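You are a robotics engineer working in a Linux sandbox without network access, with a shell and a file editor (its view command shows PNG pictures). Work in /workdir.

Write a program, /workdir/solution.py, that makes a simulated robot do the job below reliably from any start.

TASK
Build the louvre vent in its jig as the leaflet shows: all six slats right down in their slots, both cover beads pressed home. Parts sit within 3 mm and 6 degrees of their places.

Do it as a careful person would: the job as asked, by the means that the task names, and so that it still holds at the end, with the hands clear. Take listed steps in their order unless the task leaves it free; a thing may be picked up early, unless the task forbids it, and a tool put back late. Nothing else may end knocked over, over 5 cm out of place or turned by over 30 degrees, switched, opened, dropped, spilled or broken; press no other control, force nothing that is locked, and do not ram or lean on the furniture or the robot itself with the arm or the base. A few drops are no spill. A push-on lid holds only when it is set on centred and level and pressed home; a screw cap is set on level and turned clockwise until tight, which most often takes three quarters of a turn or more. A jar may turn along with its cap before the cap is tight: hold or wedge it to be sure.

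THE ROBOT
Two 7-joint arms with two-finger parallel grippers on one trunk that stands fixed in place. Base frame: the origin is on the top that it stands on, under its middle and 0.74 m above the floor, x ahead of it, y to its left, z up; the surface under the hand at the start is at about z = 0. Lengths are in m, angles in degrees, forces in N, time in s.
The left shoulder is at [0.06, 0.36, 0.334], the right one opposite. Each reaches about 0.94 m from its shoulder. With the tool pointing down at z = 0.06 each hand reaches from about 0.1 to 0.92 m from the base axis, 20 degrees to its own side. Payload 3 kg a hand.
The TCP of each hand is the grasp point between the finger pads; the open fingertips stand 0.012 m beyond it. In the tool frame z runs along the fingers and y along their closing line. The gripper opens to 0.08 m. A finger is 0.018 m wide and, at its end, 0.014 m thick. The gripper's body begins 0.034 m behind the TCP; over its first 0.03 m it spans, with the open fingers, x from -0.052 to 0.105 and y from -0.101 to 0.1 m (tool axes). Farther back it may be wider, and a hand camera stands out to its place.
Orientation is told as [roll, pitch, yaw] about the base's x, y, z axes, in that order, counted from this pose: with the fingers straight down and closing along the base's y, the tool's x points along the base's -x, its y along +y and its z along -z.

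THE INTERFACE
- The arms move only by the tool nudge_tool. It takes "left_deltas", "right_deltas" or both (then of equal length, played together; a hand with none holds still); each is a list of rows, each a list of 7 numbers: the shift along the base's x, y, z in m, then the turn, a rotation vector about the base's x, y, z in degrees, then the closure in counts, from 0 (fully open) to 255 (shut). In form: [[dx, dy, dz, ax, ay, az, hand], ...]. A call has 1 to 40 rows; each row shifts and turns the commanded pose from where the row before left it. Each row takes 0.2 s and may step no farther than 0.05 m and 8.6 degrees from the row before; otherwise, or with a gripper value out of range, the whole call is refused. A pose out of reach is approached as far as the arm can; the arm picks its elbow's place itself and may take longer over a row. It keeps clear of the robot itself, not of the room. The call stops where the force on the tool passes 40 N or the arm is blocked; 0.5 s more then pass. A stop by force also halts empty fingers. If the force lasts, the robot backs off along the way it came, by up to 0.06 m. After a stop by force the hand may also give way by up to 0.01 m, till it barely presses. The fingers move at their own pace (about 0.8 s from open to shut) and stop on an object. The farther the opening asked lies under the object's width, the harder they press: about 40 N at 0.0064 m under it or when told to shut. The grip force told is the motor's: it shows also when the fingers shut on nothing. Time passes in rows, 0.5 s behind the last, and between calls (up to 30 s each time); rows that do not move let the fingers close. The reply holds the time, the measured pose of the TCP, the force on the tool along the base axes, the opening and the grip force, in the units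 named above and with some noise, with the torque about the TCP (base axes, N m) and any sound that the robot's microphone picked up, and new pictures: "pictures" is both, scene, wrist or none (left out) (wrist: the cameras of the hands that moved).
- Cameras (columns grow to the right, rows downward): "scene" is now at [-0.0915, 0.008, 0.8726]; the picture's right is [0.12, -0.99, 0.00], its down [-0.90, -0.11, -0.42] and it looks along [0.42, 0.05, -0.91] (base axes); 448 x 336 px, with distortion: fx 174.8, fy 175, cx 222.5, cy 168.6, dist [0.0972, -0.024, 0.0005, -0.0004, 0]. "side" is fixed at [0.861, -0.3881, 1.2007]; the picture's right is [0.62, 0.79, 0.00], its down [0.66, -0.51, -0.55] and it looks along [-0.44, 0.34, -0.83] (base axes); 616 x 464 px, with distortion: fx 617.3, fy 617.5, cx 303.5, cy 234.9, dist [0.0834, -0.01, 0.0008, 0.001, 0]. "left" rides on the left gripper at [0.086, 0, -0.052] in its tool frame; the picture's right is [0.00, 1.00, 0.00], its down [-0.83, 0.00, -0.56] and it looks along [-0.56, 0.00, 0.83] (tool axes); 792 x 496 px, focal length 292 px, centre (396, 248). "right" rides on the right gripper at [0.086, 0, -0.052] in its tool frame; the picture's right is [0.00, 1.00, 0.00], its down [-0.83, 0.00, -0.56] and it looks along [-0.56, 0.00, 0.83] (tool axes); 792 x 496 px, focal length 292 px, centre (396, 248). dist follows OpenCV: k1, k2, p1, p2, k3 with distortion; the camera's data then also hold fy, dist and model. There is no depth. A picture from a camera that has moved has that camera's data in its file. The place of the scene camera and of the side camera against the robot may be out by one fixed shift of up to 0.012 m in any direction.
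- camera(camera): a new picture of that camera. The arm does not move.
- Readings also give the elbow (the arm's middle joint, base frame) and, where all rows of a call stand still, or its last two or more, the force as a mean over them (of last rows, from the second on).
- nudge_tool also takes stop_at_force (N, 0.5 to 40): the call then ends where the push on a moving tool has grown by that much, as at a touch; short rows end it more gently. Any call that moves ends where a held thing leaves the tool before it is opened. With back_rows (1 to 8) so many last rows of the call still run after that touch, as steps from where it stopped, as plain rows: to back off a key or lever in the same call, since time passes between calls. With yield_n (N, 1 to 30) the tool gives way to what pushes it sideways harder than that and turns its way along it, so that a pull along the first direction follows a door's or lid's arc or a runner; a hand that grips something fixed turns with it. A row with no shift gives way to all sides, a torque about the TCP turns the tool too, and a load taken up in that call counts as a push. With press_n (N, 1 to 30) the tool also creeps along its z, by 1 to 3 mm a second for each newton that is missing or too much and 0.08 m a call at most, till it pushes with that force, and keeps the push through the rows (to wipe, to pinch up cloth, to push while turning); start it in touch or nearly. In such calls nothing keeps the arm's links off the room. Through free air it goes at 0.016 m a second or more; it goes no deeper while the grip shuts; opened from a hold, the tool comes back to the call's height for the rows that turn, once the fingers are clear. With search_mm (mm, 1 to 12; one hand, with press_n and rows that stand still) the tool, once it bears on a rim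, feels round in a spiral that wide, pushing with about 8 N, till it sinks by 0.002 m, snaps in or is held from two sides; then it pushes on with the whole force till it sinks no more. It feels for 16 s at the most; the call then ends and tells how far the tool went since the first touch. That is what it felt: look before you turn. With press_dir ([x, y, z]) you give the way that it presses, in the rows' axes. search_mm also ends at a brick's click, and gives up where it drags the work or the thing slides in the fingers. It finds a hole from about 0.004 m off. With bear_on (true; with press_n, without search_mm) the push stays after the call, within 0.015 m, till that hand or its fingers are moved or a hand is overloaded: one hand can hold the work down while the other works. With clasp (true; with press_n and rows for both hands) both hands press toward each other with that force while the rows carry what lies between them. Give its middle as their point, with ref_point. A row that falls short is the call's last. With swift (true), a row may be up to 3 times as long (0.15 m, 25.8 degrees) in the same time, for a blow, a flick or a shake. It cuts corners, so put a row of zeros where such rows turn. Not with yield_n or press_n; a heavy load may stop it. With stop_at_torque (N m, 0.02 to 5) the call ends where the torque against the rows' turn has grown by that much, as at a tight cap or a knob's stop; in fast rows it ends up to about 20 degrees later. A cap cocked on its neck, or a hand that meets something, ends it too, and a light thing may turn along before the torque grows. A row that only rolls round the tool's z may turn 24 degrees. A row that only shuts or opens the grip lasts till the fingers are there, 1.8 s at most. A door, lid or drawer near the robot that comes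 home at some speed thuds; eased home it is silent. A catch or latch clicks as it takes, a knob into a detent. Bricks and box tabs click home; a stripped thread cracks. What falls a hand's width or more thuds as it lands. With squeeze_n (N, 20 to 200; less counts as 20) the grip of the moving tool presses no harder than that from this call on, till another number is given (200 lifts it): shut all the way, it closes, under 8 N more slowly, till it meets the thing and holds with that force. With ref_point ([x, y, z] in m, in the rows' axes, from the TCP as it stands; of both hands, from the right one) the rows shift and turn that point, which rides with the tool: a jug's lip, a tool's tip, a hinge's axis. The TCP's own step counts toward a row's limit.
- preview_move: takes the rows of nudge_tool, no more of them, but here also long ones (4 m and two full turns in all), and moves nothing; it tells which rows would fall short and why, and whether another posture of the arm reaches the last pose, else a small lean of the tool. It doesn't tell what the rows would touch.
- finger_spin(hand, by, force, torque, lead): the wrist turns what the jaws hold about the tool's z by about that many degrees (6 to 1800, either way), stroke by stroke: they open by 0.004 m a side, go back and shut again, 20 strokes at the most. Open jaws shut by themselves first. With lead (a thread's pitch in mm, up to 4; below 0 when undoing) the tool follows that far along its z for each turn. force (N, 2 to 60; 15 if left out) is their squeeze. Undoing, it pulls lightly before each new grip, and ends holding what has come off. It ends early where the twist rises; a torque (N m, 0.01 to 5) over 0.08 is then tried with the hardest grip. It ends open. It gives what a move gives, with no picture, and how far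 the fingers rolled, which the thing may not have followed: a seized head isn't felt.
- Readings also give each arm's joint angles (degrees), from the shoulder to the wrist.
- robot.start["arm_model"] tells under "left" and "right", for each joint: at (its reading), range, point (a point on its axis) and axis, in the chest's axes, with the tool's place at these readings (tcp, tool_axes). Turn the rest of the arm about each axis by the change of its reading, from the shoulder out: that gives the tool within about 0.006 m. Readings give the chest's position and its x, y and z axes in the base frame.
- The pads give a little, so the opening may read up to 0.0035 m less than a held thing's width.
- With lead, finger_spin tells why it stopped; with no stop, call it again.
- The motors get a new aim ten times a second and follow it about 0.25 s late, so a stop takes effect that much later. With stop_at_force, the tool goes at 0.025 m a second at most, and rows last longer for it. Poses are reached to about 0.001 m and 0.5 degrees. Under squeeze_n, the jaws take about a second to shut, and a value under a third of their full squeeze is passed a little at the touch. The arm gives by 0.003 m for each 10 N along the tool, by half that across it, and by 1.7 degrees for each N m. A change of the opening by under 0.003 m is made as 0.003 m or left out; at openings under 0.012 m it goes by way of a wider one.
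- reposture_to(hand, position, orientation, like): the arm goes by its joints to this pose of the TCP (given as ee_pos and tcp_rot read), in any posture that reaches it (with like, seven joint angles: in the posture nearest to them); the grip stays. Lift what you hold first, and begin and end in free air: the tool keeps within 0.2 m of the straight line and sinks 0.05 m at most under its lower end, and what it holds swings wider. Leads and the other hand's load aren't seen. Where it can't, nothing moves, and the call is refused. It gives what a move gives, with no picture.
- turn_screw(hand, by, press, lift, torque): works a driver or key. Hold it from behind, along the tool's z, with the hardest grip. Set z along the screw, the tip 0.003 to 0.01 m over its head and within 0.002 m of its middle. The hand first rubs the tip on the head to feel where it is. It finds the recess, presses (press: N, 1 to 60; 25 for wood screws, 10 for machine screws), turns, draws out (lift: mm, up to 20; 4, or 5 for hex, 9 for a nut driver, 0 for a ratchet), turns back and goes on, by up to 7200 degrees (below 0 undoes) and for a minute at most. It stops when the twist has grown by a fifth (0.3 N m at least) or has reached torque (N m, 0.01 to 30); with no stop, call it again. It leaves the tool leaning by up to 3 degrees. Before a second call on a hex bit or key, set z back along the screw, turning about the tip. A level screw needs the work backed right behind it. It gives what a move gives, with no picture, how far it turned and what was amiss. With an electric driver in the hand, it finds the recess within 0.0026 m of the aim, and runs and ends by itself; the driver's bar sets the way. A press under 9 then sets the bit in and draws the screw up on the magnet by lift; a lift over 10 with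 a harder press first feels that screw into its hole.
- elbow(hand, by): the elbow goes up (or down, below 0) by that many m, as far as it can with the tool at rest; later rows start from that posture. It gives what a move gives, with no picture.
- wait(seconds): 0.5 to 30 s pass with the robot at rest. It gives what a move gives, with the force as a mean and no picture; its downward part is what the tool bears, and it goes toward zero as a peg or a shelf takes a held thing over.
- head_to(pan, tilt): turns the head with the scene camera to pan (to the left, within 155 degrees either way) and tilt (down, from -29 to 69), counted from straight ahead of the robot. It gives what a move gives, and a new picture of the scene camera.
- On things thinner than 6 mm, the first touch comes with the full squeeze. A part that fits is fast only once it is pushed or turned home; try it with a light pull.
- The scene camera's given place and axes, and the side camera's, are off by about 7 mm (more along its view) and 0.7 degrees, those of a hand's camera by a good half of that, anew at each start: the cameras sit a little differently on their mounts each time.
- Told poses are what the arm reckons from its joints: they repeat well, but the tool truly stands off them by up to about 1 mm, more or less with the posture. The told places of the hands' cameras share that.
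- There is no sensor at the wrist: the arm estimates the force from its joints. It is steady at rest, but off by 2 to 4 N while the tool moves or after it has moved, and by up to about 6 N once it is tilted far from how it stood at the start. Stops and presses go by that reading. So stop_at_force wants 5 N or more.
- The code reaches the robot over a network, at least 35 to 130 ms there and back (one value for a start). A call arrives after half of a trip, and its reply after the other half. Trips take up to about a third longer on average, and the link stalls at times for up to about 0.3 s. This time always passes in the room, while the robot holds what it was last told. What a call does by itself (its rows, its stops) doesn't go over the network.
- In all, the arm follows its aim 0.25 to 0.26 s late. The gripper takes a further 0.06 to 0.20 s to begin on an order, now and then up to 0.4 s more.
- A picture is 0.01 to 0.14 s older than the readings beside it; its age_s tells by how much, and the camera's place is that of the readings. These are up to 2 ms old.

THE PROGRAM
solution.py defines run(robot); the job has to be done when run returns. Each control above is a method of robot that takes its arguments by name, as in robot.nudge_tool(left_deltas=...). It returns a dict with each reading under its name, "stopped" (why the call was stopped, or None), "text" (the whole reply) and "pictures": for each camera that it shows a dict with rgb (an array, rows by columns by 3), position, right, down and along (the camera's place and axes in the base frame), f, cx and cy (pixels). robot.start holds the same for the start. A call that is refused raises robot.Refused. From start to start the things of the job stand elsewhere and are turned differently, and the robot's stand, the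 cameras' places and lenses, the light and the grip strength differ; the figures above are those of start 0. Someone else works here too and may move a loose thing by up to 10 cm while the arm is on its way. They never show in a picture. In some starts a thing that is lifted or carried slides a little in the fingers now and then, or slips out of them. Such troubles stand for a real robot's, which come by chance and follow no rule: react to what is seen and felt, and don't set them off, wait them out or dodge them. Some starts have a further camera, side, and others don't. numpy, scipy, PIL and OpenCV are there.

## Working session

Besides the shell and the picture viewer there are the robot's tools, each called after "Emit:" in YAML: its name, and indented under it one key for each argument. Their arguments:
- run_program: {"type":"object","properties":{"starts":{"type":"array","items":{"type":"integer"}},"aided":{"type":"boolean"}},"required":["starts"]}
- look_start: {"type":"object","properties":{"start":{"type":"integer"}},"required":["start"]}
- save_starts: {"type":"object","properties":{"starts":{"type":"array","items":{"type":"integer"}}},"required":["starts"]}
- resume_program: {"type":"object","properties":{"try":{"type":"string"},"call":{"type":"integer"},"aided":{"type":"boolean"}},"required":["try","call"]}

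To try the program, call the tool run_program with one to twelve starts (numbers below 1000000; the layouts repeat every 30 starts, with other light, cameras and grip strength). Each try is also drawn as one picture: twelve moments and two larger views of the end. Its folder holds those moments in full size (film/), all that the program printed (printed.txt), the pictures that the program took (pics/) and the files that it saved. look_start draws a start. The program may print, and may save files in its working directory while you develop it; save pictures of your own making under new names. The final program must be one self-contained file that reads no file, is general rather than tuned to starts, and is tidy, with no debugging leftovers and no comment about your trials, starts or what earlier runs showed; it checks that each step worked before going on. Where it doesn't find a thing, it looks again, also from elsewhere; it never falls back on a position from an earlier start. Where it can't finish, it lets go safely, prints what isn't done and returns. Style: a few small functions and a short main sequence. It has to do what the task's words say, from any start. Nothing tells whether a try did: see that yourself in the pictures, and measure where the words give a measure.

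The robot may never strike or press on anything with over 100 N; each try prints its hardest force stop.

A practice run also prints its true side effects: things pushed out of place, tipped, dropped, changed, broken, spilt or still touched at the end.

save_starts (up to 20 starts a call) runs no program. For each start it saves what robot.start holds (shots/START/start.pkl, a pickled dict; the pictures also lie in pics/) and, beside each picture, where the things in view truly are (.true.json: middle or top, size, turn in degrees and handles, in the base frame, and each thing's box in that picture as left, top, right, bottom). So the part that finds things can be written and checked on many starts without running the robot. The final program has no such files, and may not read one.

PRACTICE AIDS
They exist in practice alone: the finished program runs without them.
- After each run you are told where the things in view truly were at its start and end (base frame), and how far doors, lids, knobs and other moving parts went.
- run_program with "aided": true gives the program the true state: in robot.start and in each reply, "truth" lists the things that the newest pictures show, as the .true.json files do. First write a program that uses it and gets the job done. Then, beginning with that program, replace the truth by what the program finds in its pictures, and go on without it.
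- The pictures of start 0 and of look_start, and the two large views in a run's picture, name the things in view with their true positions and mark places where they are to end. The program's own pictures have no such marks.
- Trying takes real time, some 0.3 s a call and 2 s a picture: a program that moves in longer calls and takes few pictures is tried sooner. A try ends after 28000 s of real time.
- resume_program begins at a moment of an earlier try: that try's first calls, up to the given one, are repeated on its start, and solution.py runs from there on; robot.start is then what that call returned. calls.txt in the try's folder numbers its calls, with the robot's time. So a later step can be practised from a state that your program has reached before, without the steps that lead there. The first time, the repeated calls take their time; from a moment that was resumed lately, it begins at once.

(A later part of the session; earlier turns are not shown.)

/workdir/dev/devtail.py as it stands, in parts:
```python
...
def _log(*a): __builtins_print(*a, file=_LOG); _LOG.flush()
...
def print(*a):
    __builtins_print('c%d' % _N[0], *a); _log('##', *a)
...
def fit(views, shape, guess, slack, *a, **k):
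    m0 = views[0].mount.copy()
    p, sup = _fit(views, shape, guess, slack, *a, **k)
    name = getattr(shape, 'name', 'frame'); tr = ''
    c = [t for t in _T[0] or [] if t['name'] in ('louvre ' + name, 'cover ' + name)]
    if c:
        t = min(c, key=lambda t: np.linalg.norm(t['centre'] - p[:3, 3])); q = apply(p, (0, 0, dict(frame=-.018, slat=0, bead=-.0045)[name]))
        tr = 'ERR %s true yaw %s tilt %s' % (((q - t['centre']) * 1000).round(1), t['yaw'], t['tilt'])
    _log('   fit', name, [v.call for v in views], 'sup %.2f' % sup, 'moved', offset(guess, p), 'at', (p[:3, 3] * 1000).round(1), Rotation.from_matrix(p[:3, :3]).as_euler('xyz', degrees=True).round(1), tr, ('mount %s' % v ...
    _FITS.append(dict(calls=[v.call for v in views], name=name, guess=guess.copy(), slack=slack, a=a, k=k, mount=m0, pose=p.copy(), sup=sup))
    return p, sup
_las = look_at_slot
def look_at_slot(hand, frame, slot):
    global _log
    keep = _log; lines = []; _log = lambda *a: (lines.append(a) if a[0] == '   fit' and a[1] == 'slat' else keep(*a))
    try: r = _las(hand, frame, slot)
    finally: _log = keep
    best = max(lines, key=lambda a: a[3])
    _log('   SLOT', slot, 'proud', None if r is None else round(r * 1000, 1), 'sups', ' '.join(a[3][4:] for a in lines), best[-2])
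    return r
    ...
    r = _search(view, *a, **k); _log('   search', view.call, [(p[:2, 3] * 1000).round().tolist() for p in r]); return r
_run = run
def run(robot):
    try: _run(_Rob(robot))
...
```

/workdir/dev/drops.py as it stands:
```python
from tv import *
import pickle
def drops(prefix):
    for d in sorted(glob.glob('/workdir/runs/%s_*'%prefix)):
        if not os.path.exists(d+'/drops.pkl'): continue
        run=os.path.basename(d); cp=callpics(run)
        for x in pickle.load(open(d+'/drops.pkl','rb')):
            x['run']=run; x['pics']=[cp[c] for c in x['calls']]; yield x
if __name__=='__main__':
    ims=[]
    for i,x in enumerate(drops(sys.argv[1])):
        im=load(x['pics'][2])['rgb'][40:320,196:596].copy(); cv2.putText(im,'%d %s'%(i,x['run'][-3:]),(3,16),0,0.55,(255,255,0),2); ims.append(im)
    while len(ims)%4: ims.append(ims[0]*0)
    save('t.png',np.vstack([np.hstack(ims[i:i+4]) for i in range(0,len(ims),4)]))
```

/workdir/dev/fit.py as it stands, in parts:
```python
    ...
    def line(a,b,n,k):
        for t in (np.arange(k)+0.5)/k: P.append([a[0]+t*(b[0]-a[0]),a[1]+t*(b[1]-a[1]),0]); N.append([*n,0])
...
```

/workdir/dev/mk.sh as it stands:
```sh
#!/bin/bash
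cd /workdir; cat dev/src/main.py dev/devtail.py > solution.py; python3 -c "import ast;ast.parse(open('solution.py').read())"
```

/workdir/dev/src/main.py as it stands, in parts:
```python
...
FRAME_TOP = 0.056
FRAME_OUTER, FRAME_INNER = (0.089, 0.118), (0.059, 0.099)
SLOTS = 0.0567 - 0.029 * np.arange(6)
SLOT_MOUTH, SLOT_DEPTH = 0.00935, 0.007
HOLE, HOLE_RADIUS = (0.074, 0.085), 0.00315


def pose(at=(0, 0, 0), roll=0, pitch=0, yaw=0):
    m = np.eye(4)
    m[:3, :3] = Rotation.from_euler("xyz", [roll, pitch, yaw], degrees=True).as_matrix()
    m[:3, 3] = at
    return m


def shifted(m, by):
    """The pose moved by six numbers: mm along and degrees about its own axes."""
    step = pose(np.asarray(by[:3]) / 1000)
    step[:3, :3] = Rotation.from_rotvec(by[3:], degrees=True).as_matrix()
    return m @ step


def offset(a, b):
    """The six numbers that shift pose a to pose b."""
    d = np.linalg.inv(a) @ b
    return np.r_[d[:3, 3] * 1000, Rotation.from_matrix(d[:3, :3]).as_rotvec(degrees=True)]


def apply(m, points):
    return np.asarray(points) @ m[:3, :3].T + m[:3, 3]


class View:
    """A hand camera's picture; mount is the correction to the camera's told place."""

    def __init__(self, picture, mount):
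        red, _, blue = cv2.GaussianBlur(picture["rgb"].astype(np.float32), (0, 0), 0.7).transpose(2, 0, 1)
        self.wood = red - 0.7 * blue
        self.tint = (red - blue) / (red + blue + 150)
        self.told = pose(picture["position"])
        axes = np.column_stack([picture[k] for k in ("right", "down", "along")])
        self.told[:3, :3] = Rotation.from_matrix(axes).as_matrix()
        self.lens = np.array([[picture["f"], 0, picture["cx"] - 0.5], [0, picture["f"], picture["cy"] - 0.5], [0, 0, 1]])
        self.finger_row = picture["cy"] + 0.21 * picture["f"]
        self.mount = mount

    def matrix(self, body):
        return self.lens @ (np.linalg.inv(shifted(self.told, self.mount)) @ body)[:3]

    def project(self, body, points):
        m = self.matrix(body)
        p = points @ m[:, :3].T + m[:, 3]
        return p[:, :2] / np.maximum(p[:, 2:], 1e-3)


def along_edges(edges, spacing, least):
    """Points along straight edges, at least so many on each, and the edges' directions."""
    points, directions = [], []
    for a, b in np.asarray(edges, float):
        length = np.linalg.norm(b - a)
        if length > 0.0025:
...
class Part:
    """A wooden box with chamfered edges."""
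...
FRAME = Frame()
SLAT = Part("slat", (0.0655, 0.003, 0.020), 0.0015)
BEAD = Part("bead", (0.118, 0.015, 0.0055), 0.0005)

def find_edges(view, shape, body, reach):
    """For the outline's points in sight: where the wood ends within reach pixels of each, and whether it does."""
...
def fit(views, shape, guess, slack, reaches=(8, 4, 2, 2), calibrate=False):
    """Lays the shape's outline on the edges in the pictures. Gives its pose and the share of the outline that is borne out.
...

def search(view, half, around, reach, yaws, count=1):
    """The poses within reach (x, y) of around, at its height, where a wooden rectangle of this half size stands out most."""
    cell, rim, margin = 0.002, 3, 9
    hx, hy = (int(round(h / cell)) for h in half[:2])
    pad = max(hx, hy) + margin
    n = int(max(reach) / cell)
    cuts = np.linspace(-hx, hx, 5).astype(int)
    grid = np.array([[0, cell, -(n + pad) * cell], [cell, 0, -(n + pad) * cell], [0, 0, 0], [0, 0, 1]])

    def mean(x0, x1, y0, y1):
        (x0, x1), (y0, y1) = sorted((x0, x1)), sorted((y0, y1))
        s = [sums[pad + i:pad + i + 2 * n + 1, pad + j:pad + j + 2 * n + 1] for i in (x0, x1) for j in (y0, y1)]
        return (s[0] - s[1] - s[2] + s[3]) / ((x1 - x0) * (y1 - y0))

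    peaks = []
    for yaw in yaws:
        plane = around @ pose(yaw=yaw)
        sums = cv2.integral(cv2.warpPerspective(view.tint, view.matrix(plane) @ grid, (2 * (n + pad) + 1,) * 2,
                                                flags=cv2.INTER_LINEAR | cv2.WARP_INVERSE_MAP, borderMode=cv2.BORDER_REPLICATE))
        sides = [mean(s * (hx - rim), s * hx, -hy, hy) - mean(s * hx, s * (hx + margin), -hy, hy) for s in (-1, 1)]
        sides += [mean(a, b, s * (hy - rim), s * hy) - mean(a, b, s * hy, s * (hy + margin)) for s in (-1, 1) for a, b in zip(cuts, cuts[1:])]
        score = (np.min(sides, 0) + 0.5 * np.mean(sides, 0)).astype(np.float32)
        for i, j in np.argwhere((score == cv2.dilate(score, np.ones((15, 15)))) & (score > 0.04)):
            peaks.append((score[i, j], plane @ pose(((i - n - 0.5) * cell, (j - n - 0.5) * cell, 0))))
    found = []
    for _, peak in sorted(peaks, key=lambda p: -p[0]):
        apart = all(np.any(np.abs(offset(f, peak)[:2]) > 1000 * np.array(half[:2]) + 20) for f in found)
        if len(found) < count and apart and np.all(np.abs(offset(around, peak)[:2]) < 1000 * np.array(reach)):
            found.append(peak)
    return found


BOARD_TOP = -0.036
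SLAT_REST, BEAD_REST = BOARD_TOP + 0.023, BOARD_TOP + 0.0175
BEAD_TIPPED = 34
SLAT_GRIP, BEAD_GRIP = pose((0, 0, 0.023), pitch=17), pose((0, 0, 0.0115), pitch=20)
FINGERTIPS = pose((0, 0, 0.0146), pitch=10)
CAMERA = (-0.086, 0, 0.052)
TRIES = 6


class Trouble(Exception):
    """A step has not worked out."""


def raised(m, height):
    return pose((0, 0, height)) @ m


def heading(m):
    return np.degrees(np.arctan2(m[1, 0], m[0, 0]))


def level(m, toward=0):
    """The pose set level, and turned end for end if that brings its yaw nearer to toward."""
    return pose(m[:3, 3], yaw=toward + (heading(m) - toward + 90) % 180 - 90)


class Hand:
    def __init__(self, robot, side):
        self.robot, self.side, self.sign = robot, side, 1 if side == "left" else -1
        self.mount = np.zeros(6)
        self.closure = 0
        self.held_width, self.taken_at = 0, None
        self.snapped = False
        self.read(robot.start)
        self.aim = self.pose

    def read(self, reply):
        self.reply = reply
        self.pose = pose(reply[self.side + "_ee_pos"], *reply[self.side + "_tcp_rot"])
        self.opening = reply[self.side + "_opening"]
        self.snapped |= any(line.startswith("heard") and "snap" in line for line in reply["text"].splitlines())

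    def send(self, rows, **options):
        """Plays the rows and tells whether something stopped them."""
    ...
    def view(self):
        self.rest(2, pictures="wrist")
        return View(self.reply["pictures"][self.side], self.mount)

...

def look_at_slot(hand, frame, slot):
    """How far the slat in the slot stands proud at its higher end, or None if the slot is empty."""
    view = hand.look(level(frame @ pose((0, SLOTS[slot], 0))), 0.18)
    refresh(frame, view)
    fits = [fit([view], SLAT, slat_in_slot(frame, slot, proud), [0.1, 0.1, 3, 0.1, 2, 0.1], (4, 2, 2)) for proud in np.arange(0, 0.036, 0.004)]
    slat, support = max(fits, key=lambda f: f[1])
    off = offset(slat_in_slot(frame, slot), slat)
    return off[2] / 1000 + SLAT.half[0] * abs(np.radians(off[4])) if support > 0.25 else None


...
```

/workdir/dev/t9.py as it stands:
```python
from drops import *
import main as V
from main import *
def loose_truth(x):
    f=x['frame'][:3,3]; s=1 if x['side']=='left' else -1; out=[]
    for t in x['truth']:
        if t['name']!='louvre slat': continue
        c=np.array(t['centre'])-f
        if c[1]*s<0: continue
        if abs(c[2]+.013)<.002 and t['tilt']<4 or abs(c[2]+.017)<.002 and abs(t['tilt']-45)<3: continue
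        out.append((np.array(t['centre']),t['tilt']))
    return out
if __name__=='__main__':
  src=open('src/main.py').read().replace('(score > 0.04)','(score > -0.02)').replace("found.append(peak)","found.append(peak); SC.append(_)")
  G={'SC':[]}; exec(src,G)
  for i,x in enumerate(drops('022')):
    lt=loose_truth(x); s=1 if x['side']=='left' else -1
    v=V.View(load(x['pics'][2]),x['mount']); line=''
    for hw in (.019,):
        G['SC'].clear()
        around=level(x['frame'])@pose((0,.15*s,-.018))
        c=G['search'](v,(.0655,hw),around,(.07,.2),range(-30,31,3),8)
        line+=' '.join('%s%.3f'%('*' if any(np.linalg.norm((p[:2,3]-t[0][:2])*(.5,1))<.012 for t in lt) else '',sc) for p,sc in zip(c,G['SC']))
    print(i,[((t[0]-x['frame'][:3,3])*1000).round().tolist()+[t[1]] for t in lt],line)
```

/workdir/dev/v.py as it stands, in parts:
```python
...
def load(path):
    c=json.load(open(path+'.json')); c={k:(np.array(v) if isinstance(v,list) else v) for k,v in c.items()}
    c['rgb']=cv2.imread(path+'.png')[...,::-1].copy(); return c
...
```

View /workdir/start0/pics/000_side.png

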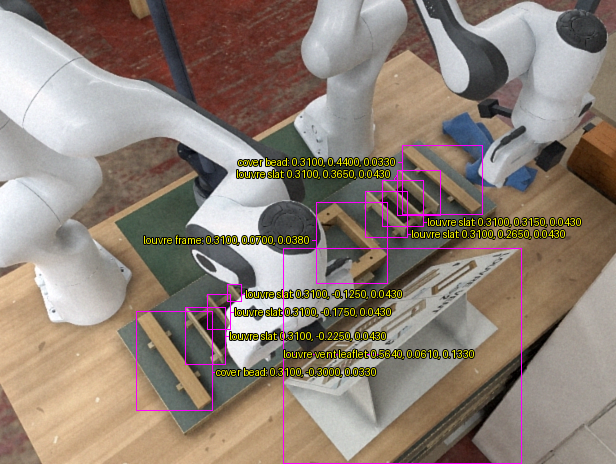

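```bash
cd /workdir/dev; cp src/main.py src/main_v2.py; python3 - <<'EOF'
s=open('src/main.py').read()
def rep(a,b,n=1):
    global s
    assert s.count(a)>=1,a
    if n: assert s.count(a)==n,(a,s.count(a))
    s=s.replace(a,b)
rep('''        red, _, blue = cv2.GaussianBlur(picture["rgb"].astype(np.float32), (0, 0), 0.7).transpose(2, 0, 1)
''','''        colour = cv2.GaussianBlur(picture["rgb"].astype(np.float32), (0, 0), 0.7)
        red, _, blue = colour.transpose(2, 0, 1)
        self.shade = np.log(cv2.GaussianBlur(colour, (0, 0), 0.7) + 20)
''')
rep('''        return p[:, :2] / np.maximum(p[:, 2:], 1e-3)
''','''        return p[:, :2] / np.maximum(p[:, 2:], 1e-3)

    def on_plane(self, image, plane, cells):
        """The image as it falls on the plane, so many cells to each side of its origin; rows run along x."""
        grid = np.array([[0, CELL, -cells * CELL], [CELL, 0, -cells * CELL], [0, 0, 0], [0, 0, 1]])
        return cv2.warpPerspective(image, self.matrix(plane) @ grid, (2 * cells + 1,) * 2,
                                   flags=cv2.INTER_LINEAR | cv2.WARP_INVERSE_MAP, borderMode=cv2.BORDER_REPLICATE)
''')
rep('''HOLE, HOLE_RADIUS = (0.074, 0.085), 0.00315
''','''HOLE, HOLE_RADIUS = (0.074, 0.085), 0.00315
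BOARD_TOP = -0.036
SLAT_REST, BEAD_REST = BOARD_TOP + 0.023, BOARD_TOP + 0.0175
INNER_NOTCH, NOTCH_DEPTH = 0.195, 0.012
BEAD_TIPPED = 34

CELL = 0.002
''')
rep('''BOARD_TOP = -0.036
SLAT_REST, BEAD_REST = BOARD_TOP + 0.023, BOARD_TOP + 0.0175
BEAD_TIPPED = 34
SLAT_GRIP''','''SLAT_GRIP''')
rep('''def raised(m, height):
    return pose((0, 0, height)) @ m


def heading(m):
    return np.degrees(np.arctan2(m[1, 0], m[0, 0]))


def level(m, toward=0):
    """The pose set level, and turned end for end if that brings its yaw nearer to toward."""
    return pose(m[:3, 3], yaw=toward + (heading(m) - toward + 90) % 180 - 90)


''','')
rep('''def apply(m, points):
    return np.asarray(points) @ m[:3, :3].T + m[:3, 3]
''','''def apply(m, points):
    return np.asarray(points) @ m[:3, :3].T + m[:3, 3]


def raised(m, height):
    return pose((0, 0, height)) @ m


def heading(m):
    return np.degrees(np.arctan2(m[1, 0], m[0, 0]))


def level(m, toward=0):
    """The pose set level, and turned end for end if that brings its yaw nearer to toward."""
    return pose(m[:3, 3], yaw=toward + (heading(m) - toward + 90) % 180 - 90)
''')
rep('''BEAD = Part("bead"''','''LYING_SLAT = Part("slat", (0.0655, 0.020, 0.003), 0.0015)
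BEAD = Part("bead"''')
rep('''    cell, rim, margin = 0.002, 3, 9
    hx, hy = (int(round(h / cell)) for h in half[:2])
    pad = max(hx, hy) + margin
    n = int(max(reach) / cell)
    cuts = np.linspace(-hx, hx, 5).astype(int)
    grid = np.array([[0, cell, -(n + pad) * cell], [cell, 0, -(n + pad) * cell], [0, 0, 0], [0, 0, 1]])
''','''    rim, margin = 3, 9
    hx, hy = (int(round(h / CELL)) for h in half[:2])
    n, pad = int(max(reach) / CELL), max(hx, hy) + margin
    cuts = np.linspace(-hx, hx, 5).astype(int)
''')
rep('''        sums = cv2.integral(cv2.warpPerspective(view.tint, view.matrix(plane) @ grid, (2 * (n + pad) + 1,) * 2,
                                                flags=cv2.INTER_LINEAR | cv2.WARP_INVERSE_MAP, borderMode=cv2.BORDER_REPLICATE))
''','''        sums = cv2.integral(view.on_plane(view.tint, plane, n + pad))
''')
rep('''        for i, j in np.argwhere((score == cv2.dilate(score, np.ones((15, 15)))) & (score > 0.04)):
            peaks.append((score[i, j], plane @ pose(((i - n - 0.5) * cell, (j - n - 0.5) * cell, 0))))
    found = []
    for _, peak in sorted(peaks, key=lambda p: -p[0]):
        apart = all(np.any(np.abs(offset(f, peak)[:2]) > 1000 * np.array(half[:2]) + 20) for f in found)
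        if len(found) < count and apart and np.all(np.abs(offset(around, peak)[:2]) < 1000 * np.array(reach)):
            found.append(peak)
    return found
''','''        peaks += [(score[i, j], plane @ pose(((i - n - 0.5) * CELL, (j - n - 0.5) * CELL, 0))) for i, j in summits(score, 0.04)]
    return [peak for _, peak in strongest(peaks, half, around, reach)[:count]]


def evidence(views, plane, cells):
    """How well the views agree, cell by cell, that the plane holds an edge along x, an edge along y, or plain wood."""
    def of(view):
        image = view.on_plane(view.shade, plane, cells)
        slopes = (cv2.blur(cv2.Sobel(image, -1, 1, 0, ksize=1), (1, 7)), cv2.blur(cv2.Sobel(image, -1, 0, 1, ksize=1), (3, 1)))
        along, across = (cv2.dilate(np.minimum(4 * np.abs(slope).max(2), 1), np.ones((3, 3))) for slope in slopes)
        return along, across, np.minimum(-along, np.clip(5 * (image[..., 0] - image[..., 2]), 0, 1) - 1)

    return np.mean([of(view) for view in views], 0)


def survey(views, half, around, reach):
    """Scores and poses of wooden faces of this half size that lie, level or aslant, on or a little above the plane around."""
    hx, hy, layer = *half[:2], 2 * CELL
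    n, pad, layers = int(max(reach) / CELL), int(hx / CELL) + 3, 17
    marks = [[(x * hx, y * hy, 0) for x in np.linspace(-0.85, 0.85, 8) for y in (-1, 1)],
             [(x * hx, y * hy, 0) for x in (-1, 1) for y in (-0.6, 0, 0.6)],
             [(x * hx, y * hy, 0) for x in np.linspace(-0.8, 0.8, 5) for y in (-0.55, 0, 0.55)]]
    slants = [pose((0, 0, k * layer), roll, np.degrees(np.arcsin(rise / hx)))
              for k in range(1, 13) for roll in range(-60, 61, 15) for rise in (-0.02, -0.01, 0, 0.01, 0.02)]
    slants = [(slant, [np.round(apply(slant, m) / (CELL, CELL, layer)).astype(int) for m in marks]) for slant in slants]
    slants = [(slant, cells) for slant, cells in slants if all(0 <= k < layers for k in np.vstack(cells)[:, 2])]
    peaks = []
    for yaw in np.arange(-90, 90, 0.2 / hx):
        plane = around @ pose(yaw=yaw)
        volume = np.array([evidence(views, raised(plane, k * layer), n + pad) for k in range(layers)])
        scores = np.array([sum(weight * sum(volume[k, kind, pad + i:, pad + j:][:2 * n + 1, :2 * n + 1] for i, j, k in cells[kind])
                               for kind, weight in enumerate((1 / 24, 1 / 18, 1 / 15))) for _, cells in slants])
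        peaks += [(scores[:, i, j].max(), plane @ pose(((i - n) * CELL, (j - n) * CELL, 0)) @ slants[scores[:, i, j].argmax()][0])
                  for i, j in summits(scores.max(0), 0.4)]
    return strongest(peaks, half, around, reach)[:3]
''')
rep('''def search(view,''','''def summits(score, least):
    return np.argwhere((score == cv2.dilate(score, np.ones((15, 15)))) & (score > least))


def strongest(peaks, half, around, reach):
    """Those of the scored poses that lie within reach of around and not on top of a better one, best first."""
    found = []
    for score, peak in sorted(peaks, key=lambda p: -p[0]):
        apart = all(np.any(np.abs(offset(f, peak)[:2]) > 1000 * np.array(half[:2]) + 20) for _, f in found)
        if apart and np.all(np.abs(offset(around, peak)[:2]) < 1000 * np.array(reach)):
            found.append((score, peak))
    return found


def search(view,''')
rep('''def summits(''','''def both_ends_seen(view, part, body):
    """Whether the part is as long in the picture as it should be, which bears out its distance."""
    points, normal, at, sharp = find_edges(view, part, body, 2)
    close = sharp & (np.abs(((view.project(body, points) - at) * normal).sum(1)) < 1.5)
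    return all(np.sum(close & (end * normal[:, 1] > 0.8)) >= 3 for end in (-1, 1))


def summits(''')
open('src/main.py','w').write(s)
EOF
cat > t12.py <<'EOF'
from t9 import *
import sys
for i,x in enumerate(drops('022')):
    if len(sys.argv)>1 and str(i) not in sys.argv[1:]: continue
    lt=loose_truth(x); s=1 if x['side']=='left' else -1; vs=[V.View(load(p),x['mount']) for p in x['pics']]; t0=time.time()
    c=V.survey(vs,V.LYING_SLAT.half,level(x['frame'])@pose((0,.15*s,-.036)),(.07,.14))
    out=[]
    for sc,p in c:
        q,sup=V.fit(vs,V.LYING_SLAT,p@pose((0,0,-.003)),[6,6,6,8,4,3])
        ok=any(np.linalg.norm(q[:3,3]-t[0])<.005 for t in lt)
        out.append('%s%.2f/%.2f %s'%('*' if ok else '',sc,sup,offset(level(x['frame']),q).round().astype(int)))
    print(i,[((t[0]-x['frame'][:3,3])*1000).round().tolist()[1:]+[t[1]] for t in lt],' | '.join(out),'%.0fs'%(time.time()-t0),flush=True)
EOF
(python3 t12.py 0 1 2 4 5 6 7 9 10 11 12 > /tmp/a.txt &  python3 t12.py 13 14 15 16 17 18 19 20 21 22 > /tmp/b.txt; wait); cat /tmp/a.txt /tmp/b.txt
```

```text
0 [[150.0, -25.0, 63]] *0.82/1.00 [  4 151 -24 -32   0   0] 24s
1 [[-150.0, -25.0, 63]] *0.71/1.00 [   3 -151  -24   32    0    0] | 0.42/0.09 [  -2 -218  -24   15    0    0] 23s
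2 [[147.0, -24.0, 59]] *0.77/1.00 [  3 147 -23 -34   0   0] | 0.43/0.40 [ 17 262   8   5   0   0] 23s
4 [[241.0, -17.0, 90]] *0.88/0.93 [  4 243 -18  -2   0   2] | 0.42/0.47 [ 5 78 -1 19  0  0] 24s
5 [[-263.0, -18.0, 90]] *0.79/0.96 [   1 -264  -18    2    0    0] 24s
6 [[63.0, -11.0, 90]] *0.84/0.91 [ 18  63 -11   3 -20   1] 24s
7 [[-180.0, -0.0, 0]] 0.50/0.11 [  13 -235  -14   -8   18   86] | 0.41/0.19 [ -29 -184  -31    6    9  -88] 23s
9 [[-85.0, -5.0, 62]] *0.73/0.89 [ 13 -84  -5 -34 -11 -27] 22s
10 [] 0.52/0.10 [ 38  60   1  15   3 -87] | 0.50/0.09 [-33  55  -8  15  -2  84] 24s
11 []  24s
12 [[153.0, -33.0, 90]] *0.58/0.60 [  0 154 -35  10   0   0] | 0.52/0.00 [  2  74 -11   0   9  -1] | 0.48/0.11 [ 14 236 -15   9  19 -87] 24s
13 [[-161.0, -26.0, 65]] *0.73/0.92 [   7 -161  -26  -27    0    0] 23s
14 [[152.0, -25.0, 63]] *0.84/1.00 [  5 153 -24 -30   0  -1] 23s
15 [[-225.0, -18.0, 90]] *0.83/0.96 [   7 -226  -17    2    0   -1] 23s
16 [[151.0, -25.0, 63]] *0.81/0.99 [ -3 152 -24 -31  -1   2] | 0.53/0.58 [ 12  73 -17 -45   0   0] 24s
17 [[-156.0, -33.0, 90]] *0.75/0.65 [  10 -158  -32   15    0    0] 25s
18 [[158.0, -33.0, 90]] *0.64/0.61 [  4 159 -30 -15  -2  -1] 24s
19 []  23s
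20 [[-184.0, -1.0, 0]] 0.42/0.09 [  19 -241  -16   14    3  -87] 22s
21 [[155.0, -33.0, 90]] 0.57/0.64 [  6 156 -38  22   0   0] | 0.49/0.21 [-39 109 -29   7  10  90] | 0.46/0.19 [ 49 108 -26 -22 -22  87] 24s
22 [[-157.0, -33.0, 90]] *0.75/0.68 [   1 -158  -33   15    0    0] | 0.45/0.11 [  16 -235  -12  -14   -6  -90] | 0.45/0.10 [-33 -24   6  12  -1 -93] 23s
```

```bash
cd /workdir/dev; python3 - <<'EOF'
s=open('src/main.py').read()
head=s[:s.index('SLAT_GRIP, BEAD_GRIP =')]
tail='''SLAT_GRIP, BEAD_GRIP = pose((0, 0, 0.023), pitch=17), pose((0, 0, 0.0115), pitch=20)
FINGERTIPS = pose((0, 0, 0.0146), pitch=10)
CAMERA = (-0.086, 0, 0.052)
END_GRIP = 0.047
TRIES = 6


class Trouble(Exception):
    """A step has not worked out."""


class Hand:
    """An arm with its gripper and camera, and the frame's pose as this arm has measured it."""

    def __init__(self, robot, side):
        self.robot, self.side, self.sign = robot, side, 1 if side == "left" else -1
        self.partner, self.frame, self.mount = None, None, np.zeros(6)
        self.closure = 0
        self.held_width, self.safe_place = 0, None
        self.snapped = False
        self.read(robot.start)
        self.aim = self.pose

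    def read(self, reply):
        self.reply = reply
        self.pose = pose(reply[self.side + "_ee_pos"], *reply[self.side + "_tcp_rot"])
        self.opening = reply[self.side + "_opening"]
        self.snapped |= any(line.startswith("heard") and "snap" in line for line in reply["text"].splitlines())

    def send(self, rows, **options):
        """Plays the rows and tells whether something stopped them."""
        self.read(self.robot.nudge_tool(**{self.side + "_deltas": [[*map(float, r), self.closure] for r in rows]}, **options))
        if self.reply["stopped"]:
            self.aim = self.pose
        if self.held_width and self.opening < self.held_width / 2:
            self.held_width = 0
            raise Trouble("the part slipped out of the fingers")
        return bool(self.reply["stopped"])

    def rest(self, rows=1, **options):
        return self.send([[0] * 6] * rows, **options)

    def step(self, target, pace=0.04, rest=0, **options):
        """One straight move. It counts from the commanded pose, round which the measured one scatters, in whole tenths of a mm."""
        shift = target[:3, 3] - self.aim[:3, 3]
        turn = Rotation.from_matrix(target[:3, :3] @ self.aim[:3, :3].T).as_rotvec(degrees=True)
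        n = int(min(36, max(np.linalg.norm(shift) / pace, np.linalg.norm(turn) / 8) + 1))
        rows = np.diff(np.c_[np.linspace(0, shift, n + 1).round(4), np.linspace(0, turn, n + 1).round(2)], axis=0)
        stopped = self.send([*rows] + [[0] * 6] * rest, **options)
        self.aim = self.pose if stopped or self.miss(target) > 1.5 else shifted(target, 0.25 * offset(target, self.pose))
        return stopped

    def miss(self, target):
        """How far (mm) the tool, or a point a few cm from it, is off the target."""
        d = offset(self.pose, target)
        return max(np.linalg.norm(d[:3]), np.linalg.norm(d[3:]))

    def move(self, target, **options):
        for _ in range(3):
            if self.step(target, **options):
                raise Trouble(f"the {self.side} hand was stopped on its way")
            if self.miss(target) < 1.5:
                return
        if self.miss(target) > 3:
            raise Trouble(f"the {self.side} hand does not reach its aim")

    def rise(self, height):
        self.move(raised(self.aim, height), pace=0.01)

    def view(self):
        self.rest(2, pictures="wrist")
        return View(self.reply["pictures"][self.side], self.mount)

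    def view_from(self, target):
        self.move(target, rest=2, pictures="wrist")
        return View(self.reply["pictures"][self.side], self.mount)

    def look(self, spot, distance):
        """A picture from this far along the spot's z, with the spot well clear of the fingers."""
        return self.view_from(spot @ pose((0, 0, distance), pitch=21) @ np.linalg.inv(pose(CAMERA)))

    def spot(self, x=0, y=0, z=0):
        """A level pose, counted from the frame, with y toward this hand's side."""
        return level(self.frame) @ pose((x, y * self.sign, z))

    def shut(self, width=0):
        """Shuts the fingers and tells whether they have met a part of this width."""
        self.closure = 255
        self.rest()
        self.held_width = width if width and 0.85 * width - 0.003 < self.opening < width + 0.004 else 0
        return self.held_width > 0

    def let_go(self):
        self.held_width, self.closure = 0, int(255 * max(0, 1 - (self.opening + 0.015) / 0.08))
        self.rest()

    def grasp(self, target, width, way=pose((0, 0, 0.04))):
        """Comes in along the way with open fingers, and shuts them on a part of this width."""
        self.closure = int(255 * (1 - (width + 0.02) / 0.08))
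        self.move(way @ target, rest=2)
        self.step(target, pace=0.004, stop_at_force=10)
        if self.miss(target) > 5 or not self.shut(width):
            self.let_go()
            self.move(way @ self.aim, pace=0.01)
            raise Trouble("the fingers did not close on the part")

    def take(self, part, grip, width):
        """Picks up the part and gives the hand's pose against it; the pads settle it across its width."""
        self.grasp(part @ grip, width)
        self.safe_place = self.pose
        self.rise(0.065)
        return shifted(grip, offset(part @ grip, self.safe_place) * (1, 0, 1, 0, 1, 0))

    def set_down(self):
        """Lowers what is held to its safe place, feeling a little to each side for a notch."""
        self.move(raised(self.safe_place, 0.065))
        for aside in (0, 0.002, -0.002, 0):
            place = pose((0, aside, -0.001)) @ self.safe_place
            self.move(raised(place, 0.021), pace=0.01)
            self.step(place, pace=0.002, stop_at_force=6)
            if self.miss(place) < 9:
                break
        self.let_go()
        self.rise(0.065)

    def withdraw(self):
        """Gets clear of the work, and takes what is held to a safe place."""
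        with contextlib.suppress(Trouble):
            self.step(raised(self.pose, max(0.02, FRAME_TOP + 0.07 - self.pose[2, 3])), pace=0.01)
            if self.held_width:
                self.set_down()

    def park(self):
        home = pose((0.42, 0.44 * self.sign, 0.34), pitch=17)
        if self.miss(home) > 10:
            self.step(raised(self.pose, max(0, 0.33 - self.pose[2, 3])))
            self.step(home)


def find_frame(hand):
    for place in ((0.35, 0), (0.35, 0.2 * hand.sign), (0.35, -0.2 * hand.sign), (0.5, 0)):
        around = pose((*place, FRAME_TOP))
        for rough in search(hand.look(around, 0.38), FRAME.half, around, (0.15, 0.3), range(-90, 90, 3), count=2):
            view = hand.look(rough, 0.32)
            for guess in search(view, FRAME.half, rough, (0.03, 0.03), range(-4, 5)):
                fits = [fit([view], FRAME, guess @ pose(yaw=yaw), [8, 8, 12, 0.3, 0.3, 2], (12, 8, 4, 2, 2)) for yaw in (0, 180)]
                frame, support = max(fits, key=lambda f: f[1])
                if support > 0.6:
                    return frame, view
    raise Trouble("the frame is not to be seen")


def calibrate(hand):
    """Finds the frame, and how the hand's camera sits on its mount, from views turned and tilted about the frame."""
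    def refit():
        flat = pose((*frame[:2, 3], FRAME_TOP), yaw=heading(frame))
        return fit(views, FRAME, flat, [8, 8, 1, 0.1, 0.1, 2], (14, 8, 4, 2, 2), calibrate=True)

    hand.mount[:] = 0
    frame, view = find_frame(hand)
    views, s = [view], hand.sign
    frame, support = refit()
    for turn in (pose((0, 0.12 * s, 0.02)), pose((0, 0, 0.02), yaw=-30 * s), pose(yaw=-90 * s), pose(roll=28)):
        views.append(hand.look(level(frame) @ turn, 0.2))
        frame, support = refit()
    if support < 0.6:
        raise Trouble(f"the {hand.side} camera's views of the frame do not agree")
    hand.frame = frame


def refresh(hand, view):
    """Follows the frame, which has some play in its jig."""
    frame, support = fit([view], FRAME, hand.frame, [2, 2, 1, 0.03, 0.03, 0.5], (12, 6, 3, 2))
    if support > 0.35:
        hand.frame = frame


def find_slat(hand):
    """The nearest slat that stands upright in or on this hand's rack, or None."""
    around = hand.spot(0, 0.25, SLAT_REST + 0.018)
    for distance in (0.2, 0.3):
        found = search(hand.look(around, distance), SLAT.half, around, (0.04, 0.1), range(-9, 10, 3), count=4)
        for rough in sorted(found, key=lambda g: abs(offset(hand.frame, g)[1])):
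            view = hand.look(rough, 0.175)
            for guess, lift in itertools.product(search(view, SLAT.half, rough, (0.04, 0.016), range(-3, 4)), (0, NOTCH_DEPTH)):
                slat, support = fit([view], SLAT, raised(guess, lift - 0.018), [8, 3, 1, 0.5, 0.3, 2])
                if support > 0.45 and both_ends_seen(view, SLAT, slat):
                    return slat
    return None


def slat_in_slot(frame, slot, proud=0):
    return frame @ pose((0, SLOTS[slot], 0), roll=45) @ pose((0, 0, proud - 0.0238))


def slat_at_mouth(frame, slot, back):
    """A slat leaning less than its slot, back by this much from where its edge wedges in the slot's mouth."""
    lean = 31
    skew = np.radians(45 - lean)
    wedge = 0.0015 + (SLOT_MOUTH * np.sqrt(0.5) - 2 * SLAT.half[1] * np.cos(skew)) / np.sin(skew)
    lip = np.array([0, SLOTS[slot] + SLOT_MOUTH / 2, 0]) + back * np.sqrt(0.5) * np.array([0, -1, 1])
    return frame @ pose(lip, roll=lean) @ pose((0, -SLAT.half[1], SLAT.half[2] - wedge))


def facing(m):
    """The pose of a part, turned end for end if its x points back at the robot."""
    return m if m[0, 0] > 0 else m @ pose(yaw=180)


def look_at_slot(hand, slot):
    """How far the slat in the slot stands proud at its higher end, or None if the slot is empty."""
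    view = hand.look(level(hand.frame @ pose((0, SLOTS[slot], 0))), 0.18)
    refresh(hand, view)
    guesses = [slat_in_slot(hand.frame, slot, proud) for proud in np.arange(0, 0.036, 0.004)]
    slat, support = max((fit([view], SLAT, guess, [0.1, 0.1, 3, 0.1, 2, 0.1], (4, 2, 2)) for guess in guesses), key=lambda f: f[1])
    off = offset(guesses[0], slat)
    return off[2] / 1000 + SLAT.half[0] * abs(np.radians(off[4])) if support > 0.25 else None


def insert_slat(hand, slot):
    """Sets a slat's lower edge in the slot's mouth and lets it slide down."""
    def at(back, aside=0):
        return pose((aside, 0.0004, 0)) @ facing(slat_at_mouth(hand.frame, slot, back)) @ grip

    slat = find_slat(hand)
    if slat is None:
        raise Trouble("no upright slat is to be seen")
    grip = hand.take(raised(level(slat @ pose((0, 0, 0.018))), -0.018), SLAT_GRIP, 2 * SLAT.half[1])
    view = hand.view_from(pose((0.014, 0, 0.012)) @ at(0.016) @ pose(pitch=3))
    refresh(hand, view)
    slat, _ = fit([view], SLAT, hand.pose @ np.linalg.inv(grip), [0.1, 2, 0.7, 0.3, 0.1, 0.3], (10, 5, 2, 2))
    grip = np.linalg.inv(slat) @ hand.pose
    for back, aside in ((0.016, 0), (0.011, -0.0012), (0.011, 0.0012)):
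        hand.move(at(back, aside), pace=0.02)
        hand.step(at(0, aside), pace=0.001, stop_at_force=6)
        if hand.miss(at(0, aside)) < 4.5:
            hand.let_go()
            hand.rest(2)
            if not hand.shut(2 * SLAT.half[1]):
                return hand.rise(0.03)
    hand.move(at(0.016), pace=0.004)
    raise Trouble("the slat does not enter its slot")


def push_slat(hand, slot, proud):
    """Pushes the slat down along its slot with the shut fingertips."""
    top = pose((0, 0.003, SLAT.half[2] + 0.001))
    start, end = (level(slat_in_slot(hand.frame, slot, p) @ top) @ FINGERTIPS for p in (proud + 0.01, -0.002))
    hand.shut()
    hand.move(raised(start, 0.02))
    hand.move(start, pace=0.01)
    hand.step(end, pace=0.0015, stop_at_force=10)
    hand.rise(0.03)


def fit_slat(hand, slot):
    proud = look_at_slot(hand, slot)
    if proud is None:
        insert_slat(hand, slot)
        proud = look_at_slot(hand, slot)
    if proud is not None and proud > 0.0018:
        push_slat(hand, slot, proud)
        proud = look_at_slot(hand, slot)
    if proud is None or proud > 0.0018:
        raise Trouble("the slat is not down in its slot")


def find_lying(hand, part, places):
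    """A part that lies loose near one of these level poses on the board, or None."""
    homes = np.array([slat_in_slot(hand.frame, slot)[:3, 3] for slot in range(len(SLOTS))])
    for around in places:
        views = [hand.look(around @ pose((0, aside, 0)), 0.27) for aside in (0.08, -0.08, 0)]
        for score, face in survey(views, part.half, around, (0.1, 0.13)):
            body, support = fit(views, part, face @ pose((0, 0, -part.half[2])), [6, 6, 6, 8, 4, 3])
            if score + support > 1.05 and np.linalg.norm(homes - body[:3, 3], axis=1).min() > 0.008:
                return facing(body)
    return None


def draw_out(hand, slat, beyond):
    """Slides a slat out of a gap by a fingertip on its face, until its far end lies beyond this x. Gives where it lies then."""
    touch = level(slat @ pose((0.04, 0, SLAT.half[1]))) @ raised(pose(), 0.0125)
    way = hand.spot(beyond + 0.015)[0, 3] - END_GRIP - slat[0, 3]
    if way < 0.003:
        return slat
    hand.shut()
    hand.move(raised(touch, 0.05))
    hand.step(raised(touch, -0.012), pace=0.003, stop_at_force=6)
    hand.step(pose((way + 0.003, 0, 0)) @ hand.pose, pace=0.004, press_n=8, press_dir=[0, 0, -1])
    hand.rise(0.06)
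    return find_lying(hand, LYING_SLAT, [pose((slat[0, 3] + way, slat[1, 3], FRAME_TOP + BOARD_TOP))])


def stand_up(hand, slat):
    """Takes a lying slat by its edges at one end. The other hand takes it over by its faces and stands it in the rack."""
    end, other = -1 if slat[2, 0] < -0.15 else 1, hand.partner
    edges = apply(slat, [(end * END_GRIP, side * LYING_SLAT.half[1], 0) for side in (-1, 1)])
    target = pose((*edges.mean(0)[:2], edges[:, 2].min() + 0.0095), yaw=heading(slat))
    grip = hand.take(slat, np.linalg.inv(slat) @ target, 2 * LYING_SLAT.half[1])
    offered = pose((hand.frame[0, 3] + 0.07, 0, 0.17), roll=-45 * hand.sign)
    hand.move(offered @ grip)
    upright, other_grip = offered @ pose(roll=90 * hand.sign), pose((-end * END_GRIP, 0, 0.012), pitch=20 if end < 0 else 0)
    other.move(upright @ pose((0, 0, 0.15)) @ other_grip)
    other.grasp(upright @ other_grip, 2 * SLAT.half[1], way=pose(0.05 * upright[:3, 2]))
    other.safe_place = other.spot(0, -INNER_NOTCH, SLAT_REST) @ other_grip
    hand.let_go()
    hand.move(hand.aim @ pose((0, 0, 0.1)), pace=0.02)
    hand.park()
    other.set_down()
    other.park()


def recover_slat(hand):
    """Brings a fallen slat back to the rack: at once from the frame, from elsewhere when the rack is empty and leaves room."""
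    places = (0.14, 0.28, 0) if find_slat(hand) is None else (0,)
    slat = find_lying(hand, LYING_SLAT, [hand.spot(0, y, BOARD_TOP) for y in places])
    if slat is not None:
        aside = abs(offset(hand.frame, slat)[1]) / 1000
        if FRAME_OUTER[1] < aside < 0.175 or aside > 0.31:
            slat = draw_out(hand, slat, FRAME_OUTER[0] if aside < 0.175 else BEAD.half[0])
    if slat is not None:
        stand_up(hand, slat)


def find_bead(hand):
    for y, distance in ((0.33, 0.3), (0.33, 0.38), (0.15, 0.35)):
        around = hand.spot(0, y, BEAD_REST + 0.004)
        for guess in search(hand.look(around, distance), BEAD.half, around, (0.11, 0.16), range(-90, 90, 2), count=2):
            views = [hand.look(guess @ pose((0, aside, 0)), 0.28) for aside in (0.1, -0.1, 0)]
            rests = [pose((0, 0, -0.004))] + [pose((0, 0, -0.0085), roll=s * BEAD_TIPPED) for s in (-1, 1)]
            bead, support = max((fit(views, BEAD, guess @ rest, [4, 4, 2, 2, 1, 2]) for rest in rests), key=lambda f: f[1])
            if support > 0.85:
                return bead
    raise Trouble("no loose bead is to be seen")


def bead_on_rail(hand, rail):
    return level(hand.frame @ pose((rail * HOLE[0], 0, BEAD.half[2]), yaw=90), -90 * hand.sign)


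def place_bead(hand, rail):
    """Sets a bead on the rail with both dowels in their holes."""
    def held(view):
        return fit([view], BEAD, hand.pose @ np.linalg.inv(grip), [0.1, 2, 3, 0.1, 2, 1], (10, 5, 2, 2))[0]

    grip = hand.take(level(find_bead(hand)), BEAD_GRIP, 2 * BEAD.half[1])
    hand.move(hand.spot(0, 0.12, 0.06) @ grip)
    hand.snapped = False
    for _ in range(3):
        view = hand.view_from(raised(bead_on_rail(hand, rail), 0.028) @ grip @ pose(pitch=3))
        refresh(hand, view)
        grip = np.linalg.inv(held(view)) @ hand.pose
        home = bead_on_rail(hand, rail)
        hand.move(raised(home, 0.013) @ grip, pace=0.02)
        hand.step(raised(home, 0.002) @ grip, pace=0.001, stop_at_force=5)
        if offset(home, hand.pose @ np.linalg.inv(grip))[2] > 3.5:
            hand.rest(5, press_n=8, press_dir=[0, 0, -1], search_mm=3)
        off = offset(home, held(hand.view()))
        if hand.snapped or off[2] + 1000 * HOLE[1] * abs(np.radians(off[4])) < 5:
            hand.let_go()
            return hand.rise(0.035)
        hand.rise(0.012)
    raise Trouble("the bead's dowels do not find their holes")


def press_bead(hand, rail):
    """Presses on the bead's middle with the shut fingertips until it snaps home."""
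    touch = bead_on_rail(hand, rail) @ pose((0, 0, BEAD.half[2])) @ FINGERTIPS
    hand.shut()
    hand.move(raised(touch, 0.012))
    hand.step(raised(touch, -0.016), pace=0.001, stop_at_force=30)
    hand.rise(0.035)
    if not hand.snapped:
        raise Trouble("the bead has not snapped home")


def attempt(step, hand, *args):
    """Runs a step with the other arm out of the way, and tells whether it has worked."""
    try:
        hand.partner.park()
        step(hand, *args)
        return True
    except (Trouble, hand.robot.Refused) as trouble:
        print(f"{step.__name__}: {trouble}")
        hand.partner.withdraw()
        hand.partner.park()
        hand.withdraw()
        return False


def keep_trying(step, hand, *args, remedy=None):
    for _ in range(TRIES):
        if attempt(step, hand, *args):
            return True
        if remedy:
            attempt(remedy, hand)
    return False


def run(robot):
    left, right = Hand(robot, "left"), Hand(robot, "right")
    left.partner, right.partner = right, left
    to_do = [(f"measuring with the {hand.side} hand", None, calibrate, hand) for hand in (right, left)]
    to_do += [(f"slat {slot + 1}", recover_slat, fit_slat, left if slot < 3 else right, slot) for slot in range(6)]
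    for name, hand, rail in (("far", left, 1), ("near", right, -1)):
        to_do += [(f"placing the {name} bead", None, place_bead, hand, rail), (f"pressing the {name} bead", None, press_bead, hand, rail)]
    right.park()
    while to_do and keep_trying(*to_do[0][2:], remedy=to_do[0][1]):
        to_do.pop(0)
    if to_do:
        print("Not done:", ", ".join(name for name, *_ in to_do))
    left.park()
    right.park()
'''
open('src/main.py','w').write(head+tail)
d=open('devtail.py').read()
d=d.replace("def look_at_slot(hand, frame, slot):","def look_at_slot(hand, slot):").replace("_las(hand, frame, slot)","_las(hand, slot)")
d=d.replace("_run = run\n","""_survey = survey
def survey(views, *a, **k):
    r = _survey(views, *a, **k); _log('   survey', [v.call for v in views], [(round(float(s), 2), (p[:3, 3] * 1000).round().tolist()) for s, p in r]); return r
_run = run
""")
d=d.replace("    _FITS.append(dict(calls=[v.call for v in views], name=name,","    _FITS.append(dict(calls=[v.call for v in views], name='lying_slat' if shape is LYING_SLAT else name,")
open('devtail.py','w').write(d)
EOF
cat > exp7.py <<'EOF'


def _run(robot):
    left, right = Hand(robot, "left"), Hand(robot, "right")
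    left.partner, right.partner = right, left
    right.park()
    for hand in (right, left): keep_trying(calibrate, hand)
    global find_slat
    keep = find_slat
    for hand in (left, right):
        find_slat = lambda hand: None
        attempt(recover_slat, hand)
        _log('FOUND', keep(hand))
    left.park(); right.park()
EOF
./mk.sh; cat exp7.py >> ../solution.py; tail -3 ../runs/022_start140/calls.txt; ls ../runs/022_start140
```

```text
42 87.3 s nudge_tool
43 89.3 s nudge_tool
44 90.9 s nudge_tool
calls.txt
drops.pkl
film
film.png
fits.pkl
log.txt
pics
printed.txt
search.pkl
solution.py
```

Emit:
resume_program:
  try: "022_start140"
  call: 44
  aided: true

```text
start 140: the program ran to its end; ended at 300 s after 63 calls; force stops 1, the hardest at 69 N; side effects: none; picture: runs/023_start140/film.png
truly, at the start (base frame, m): louvre slat middle [0.36, 0.315, 0.043], turned -90.0 degrees; louvre slat middle [0.36, 0.365, 0.043], turned -90.0 degrees; louvre slat middle [0.36, 0.415, 0.043], turned -90.0 degrees; louvre slat middle [0.36, -0.075, 0.043], turned -90.0 degrees; louvre slat middle [0.36, -0.125, 0.043], turned -90.0 degrees; louvre slat middle [0.36, -0.175, 0.043], turned -90.0 degrees; cover bead middle [0.36, -0.25, 0.033], turned 0.0 degrees; cover bead middle [0.36, 0.49, 0.033], turned 0.0 degrees; louvre vent leaflet middle [0.625, 0.147, 0.133], turned -89.0 degrees; louvre frame middle [0.36, 0.12, 0.038], turned -90.0 degrees; louvre vent kit board middle [0.36, 0.12, 0.018], turned -90.0 degrees
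truly, at the end (base frame, m): louvre slat middle [0.311, 0.278, 0.023], turned -4.0 degrees; louvre slat middle [0.36, 0.365, 0.043], turned -90.0 degrees; louvre slat middle [0.36, 0.415, 0.043], turned -90.0 degrees; louvre slat middle [0.397, -0.035, 0.023], turned 176.0 degrees; louvre slat middle [0.36, -0.125, 0.043], turned -90.0 degrees; louvre slat middle [0.36, -0.175, 0.043], turned -90.0 degrees; cover bead middle [0.36, -0.25, 0.033], turned 0.0 degrees; cover bead middle [0.36, 0.49, 0.033], turned 0.0 degrees; blue buffing cloth middle [0.351, 0.655, 0.018], its own corners [[0.242, 0.626, 0.001], [0.35, 0.652, 0.001], [0.471, 0.722, 0.001], [0.374, 0.591, 0.001]], 26% lying open; louvre vent leaflet middle [0.625, 0.147, 0.133], turned -89.0 degrees; louvre frame middle [0.36, 0.12, 0.038], turned -90.0 degrees
c31 recover_slat: the fingers did not close on the part
c55 recover_slat: the fingers did not close on the part
```

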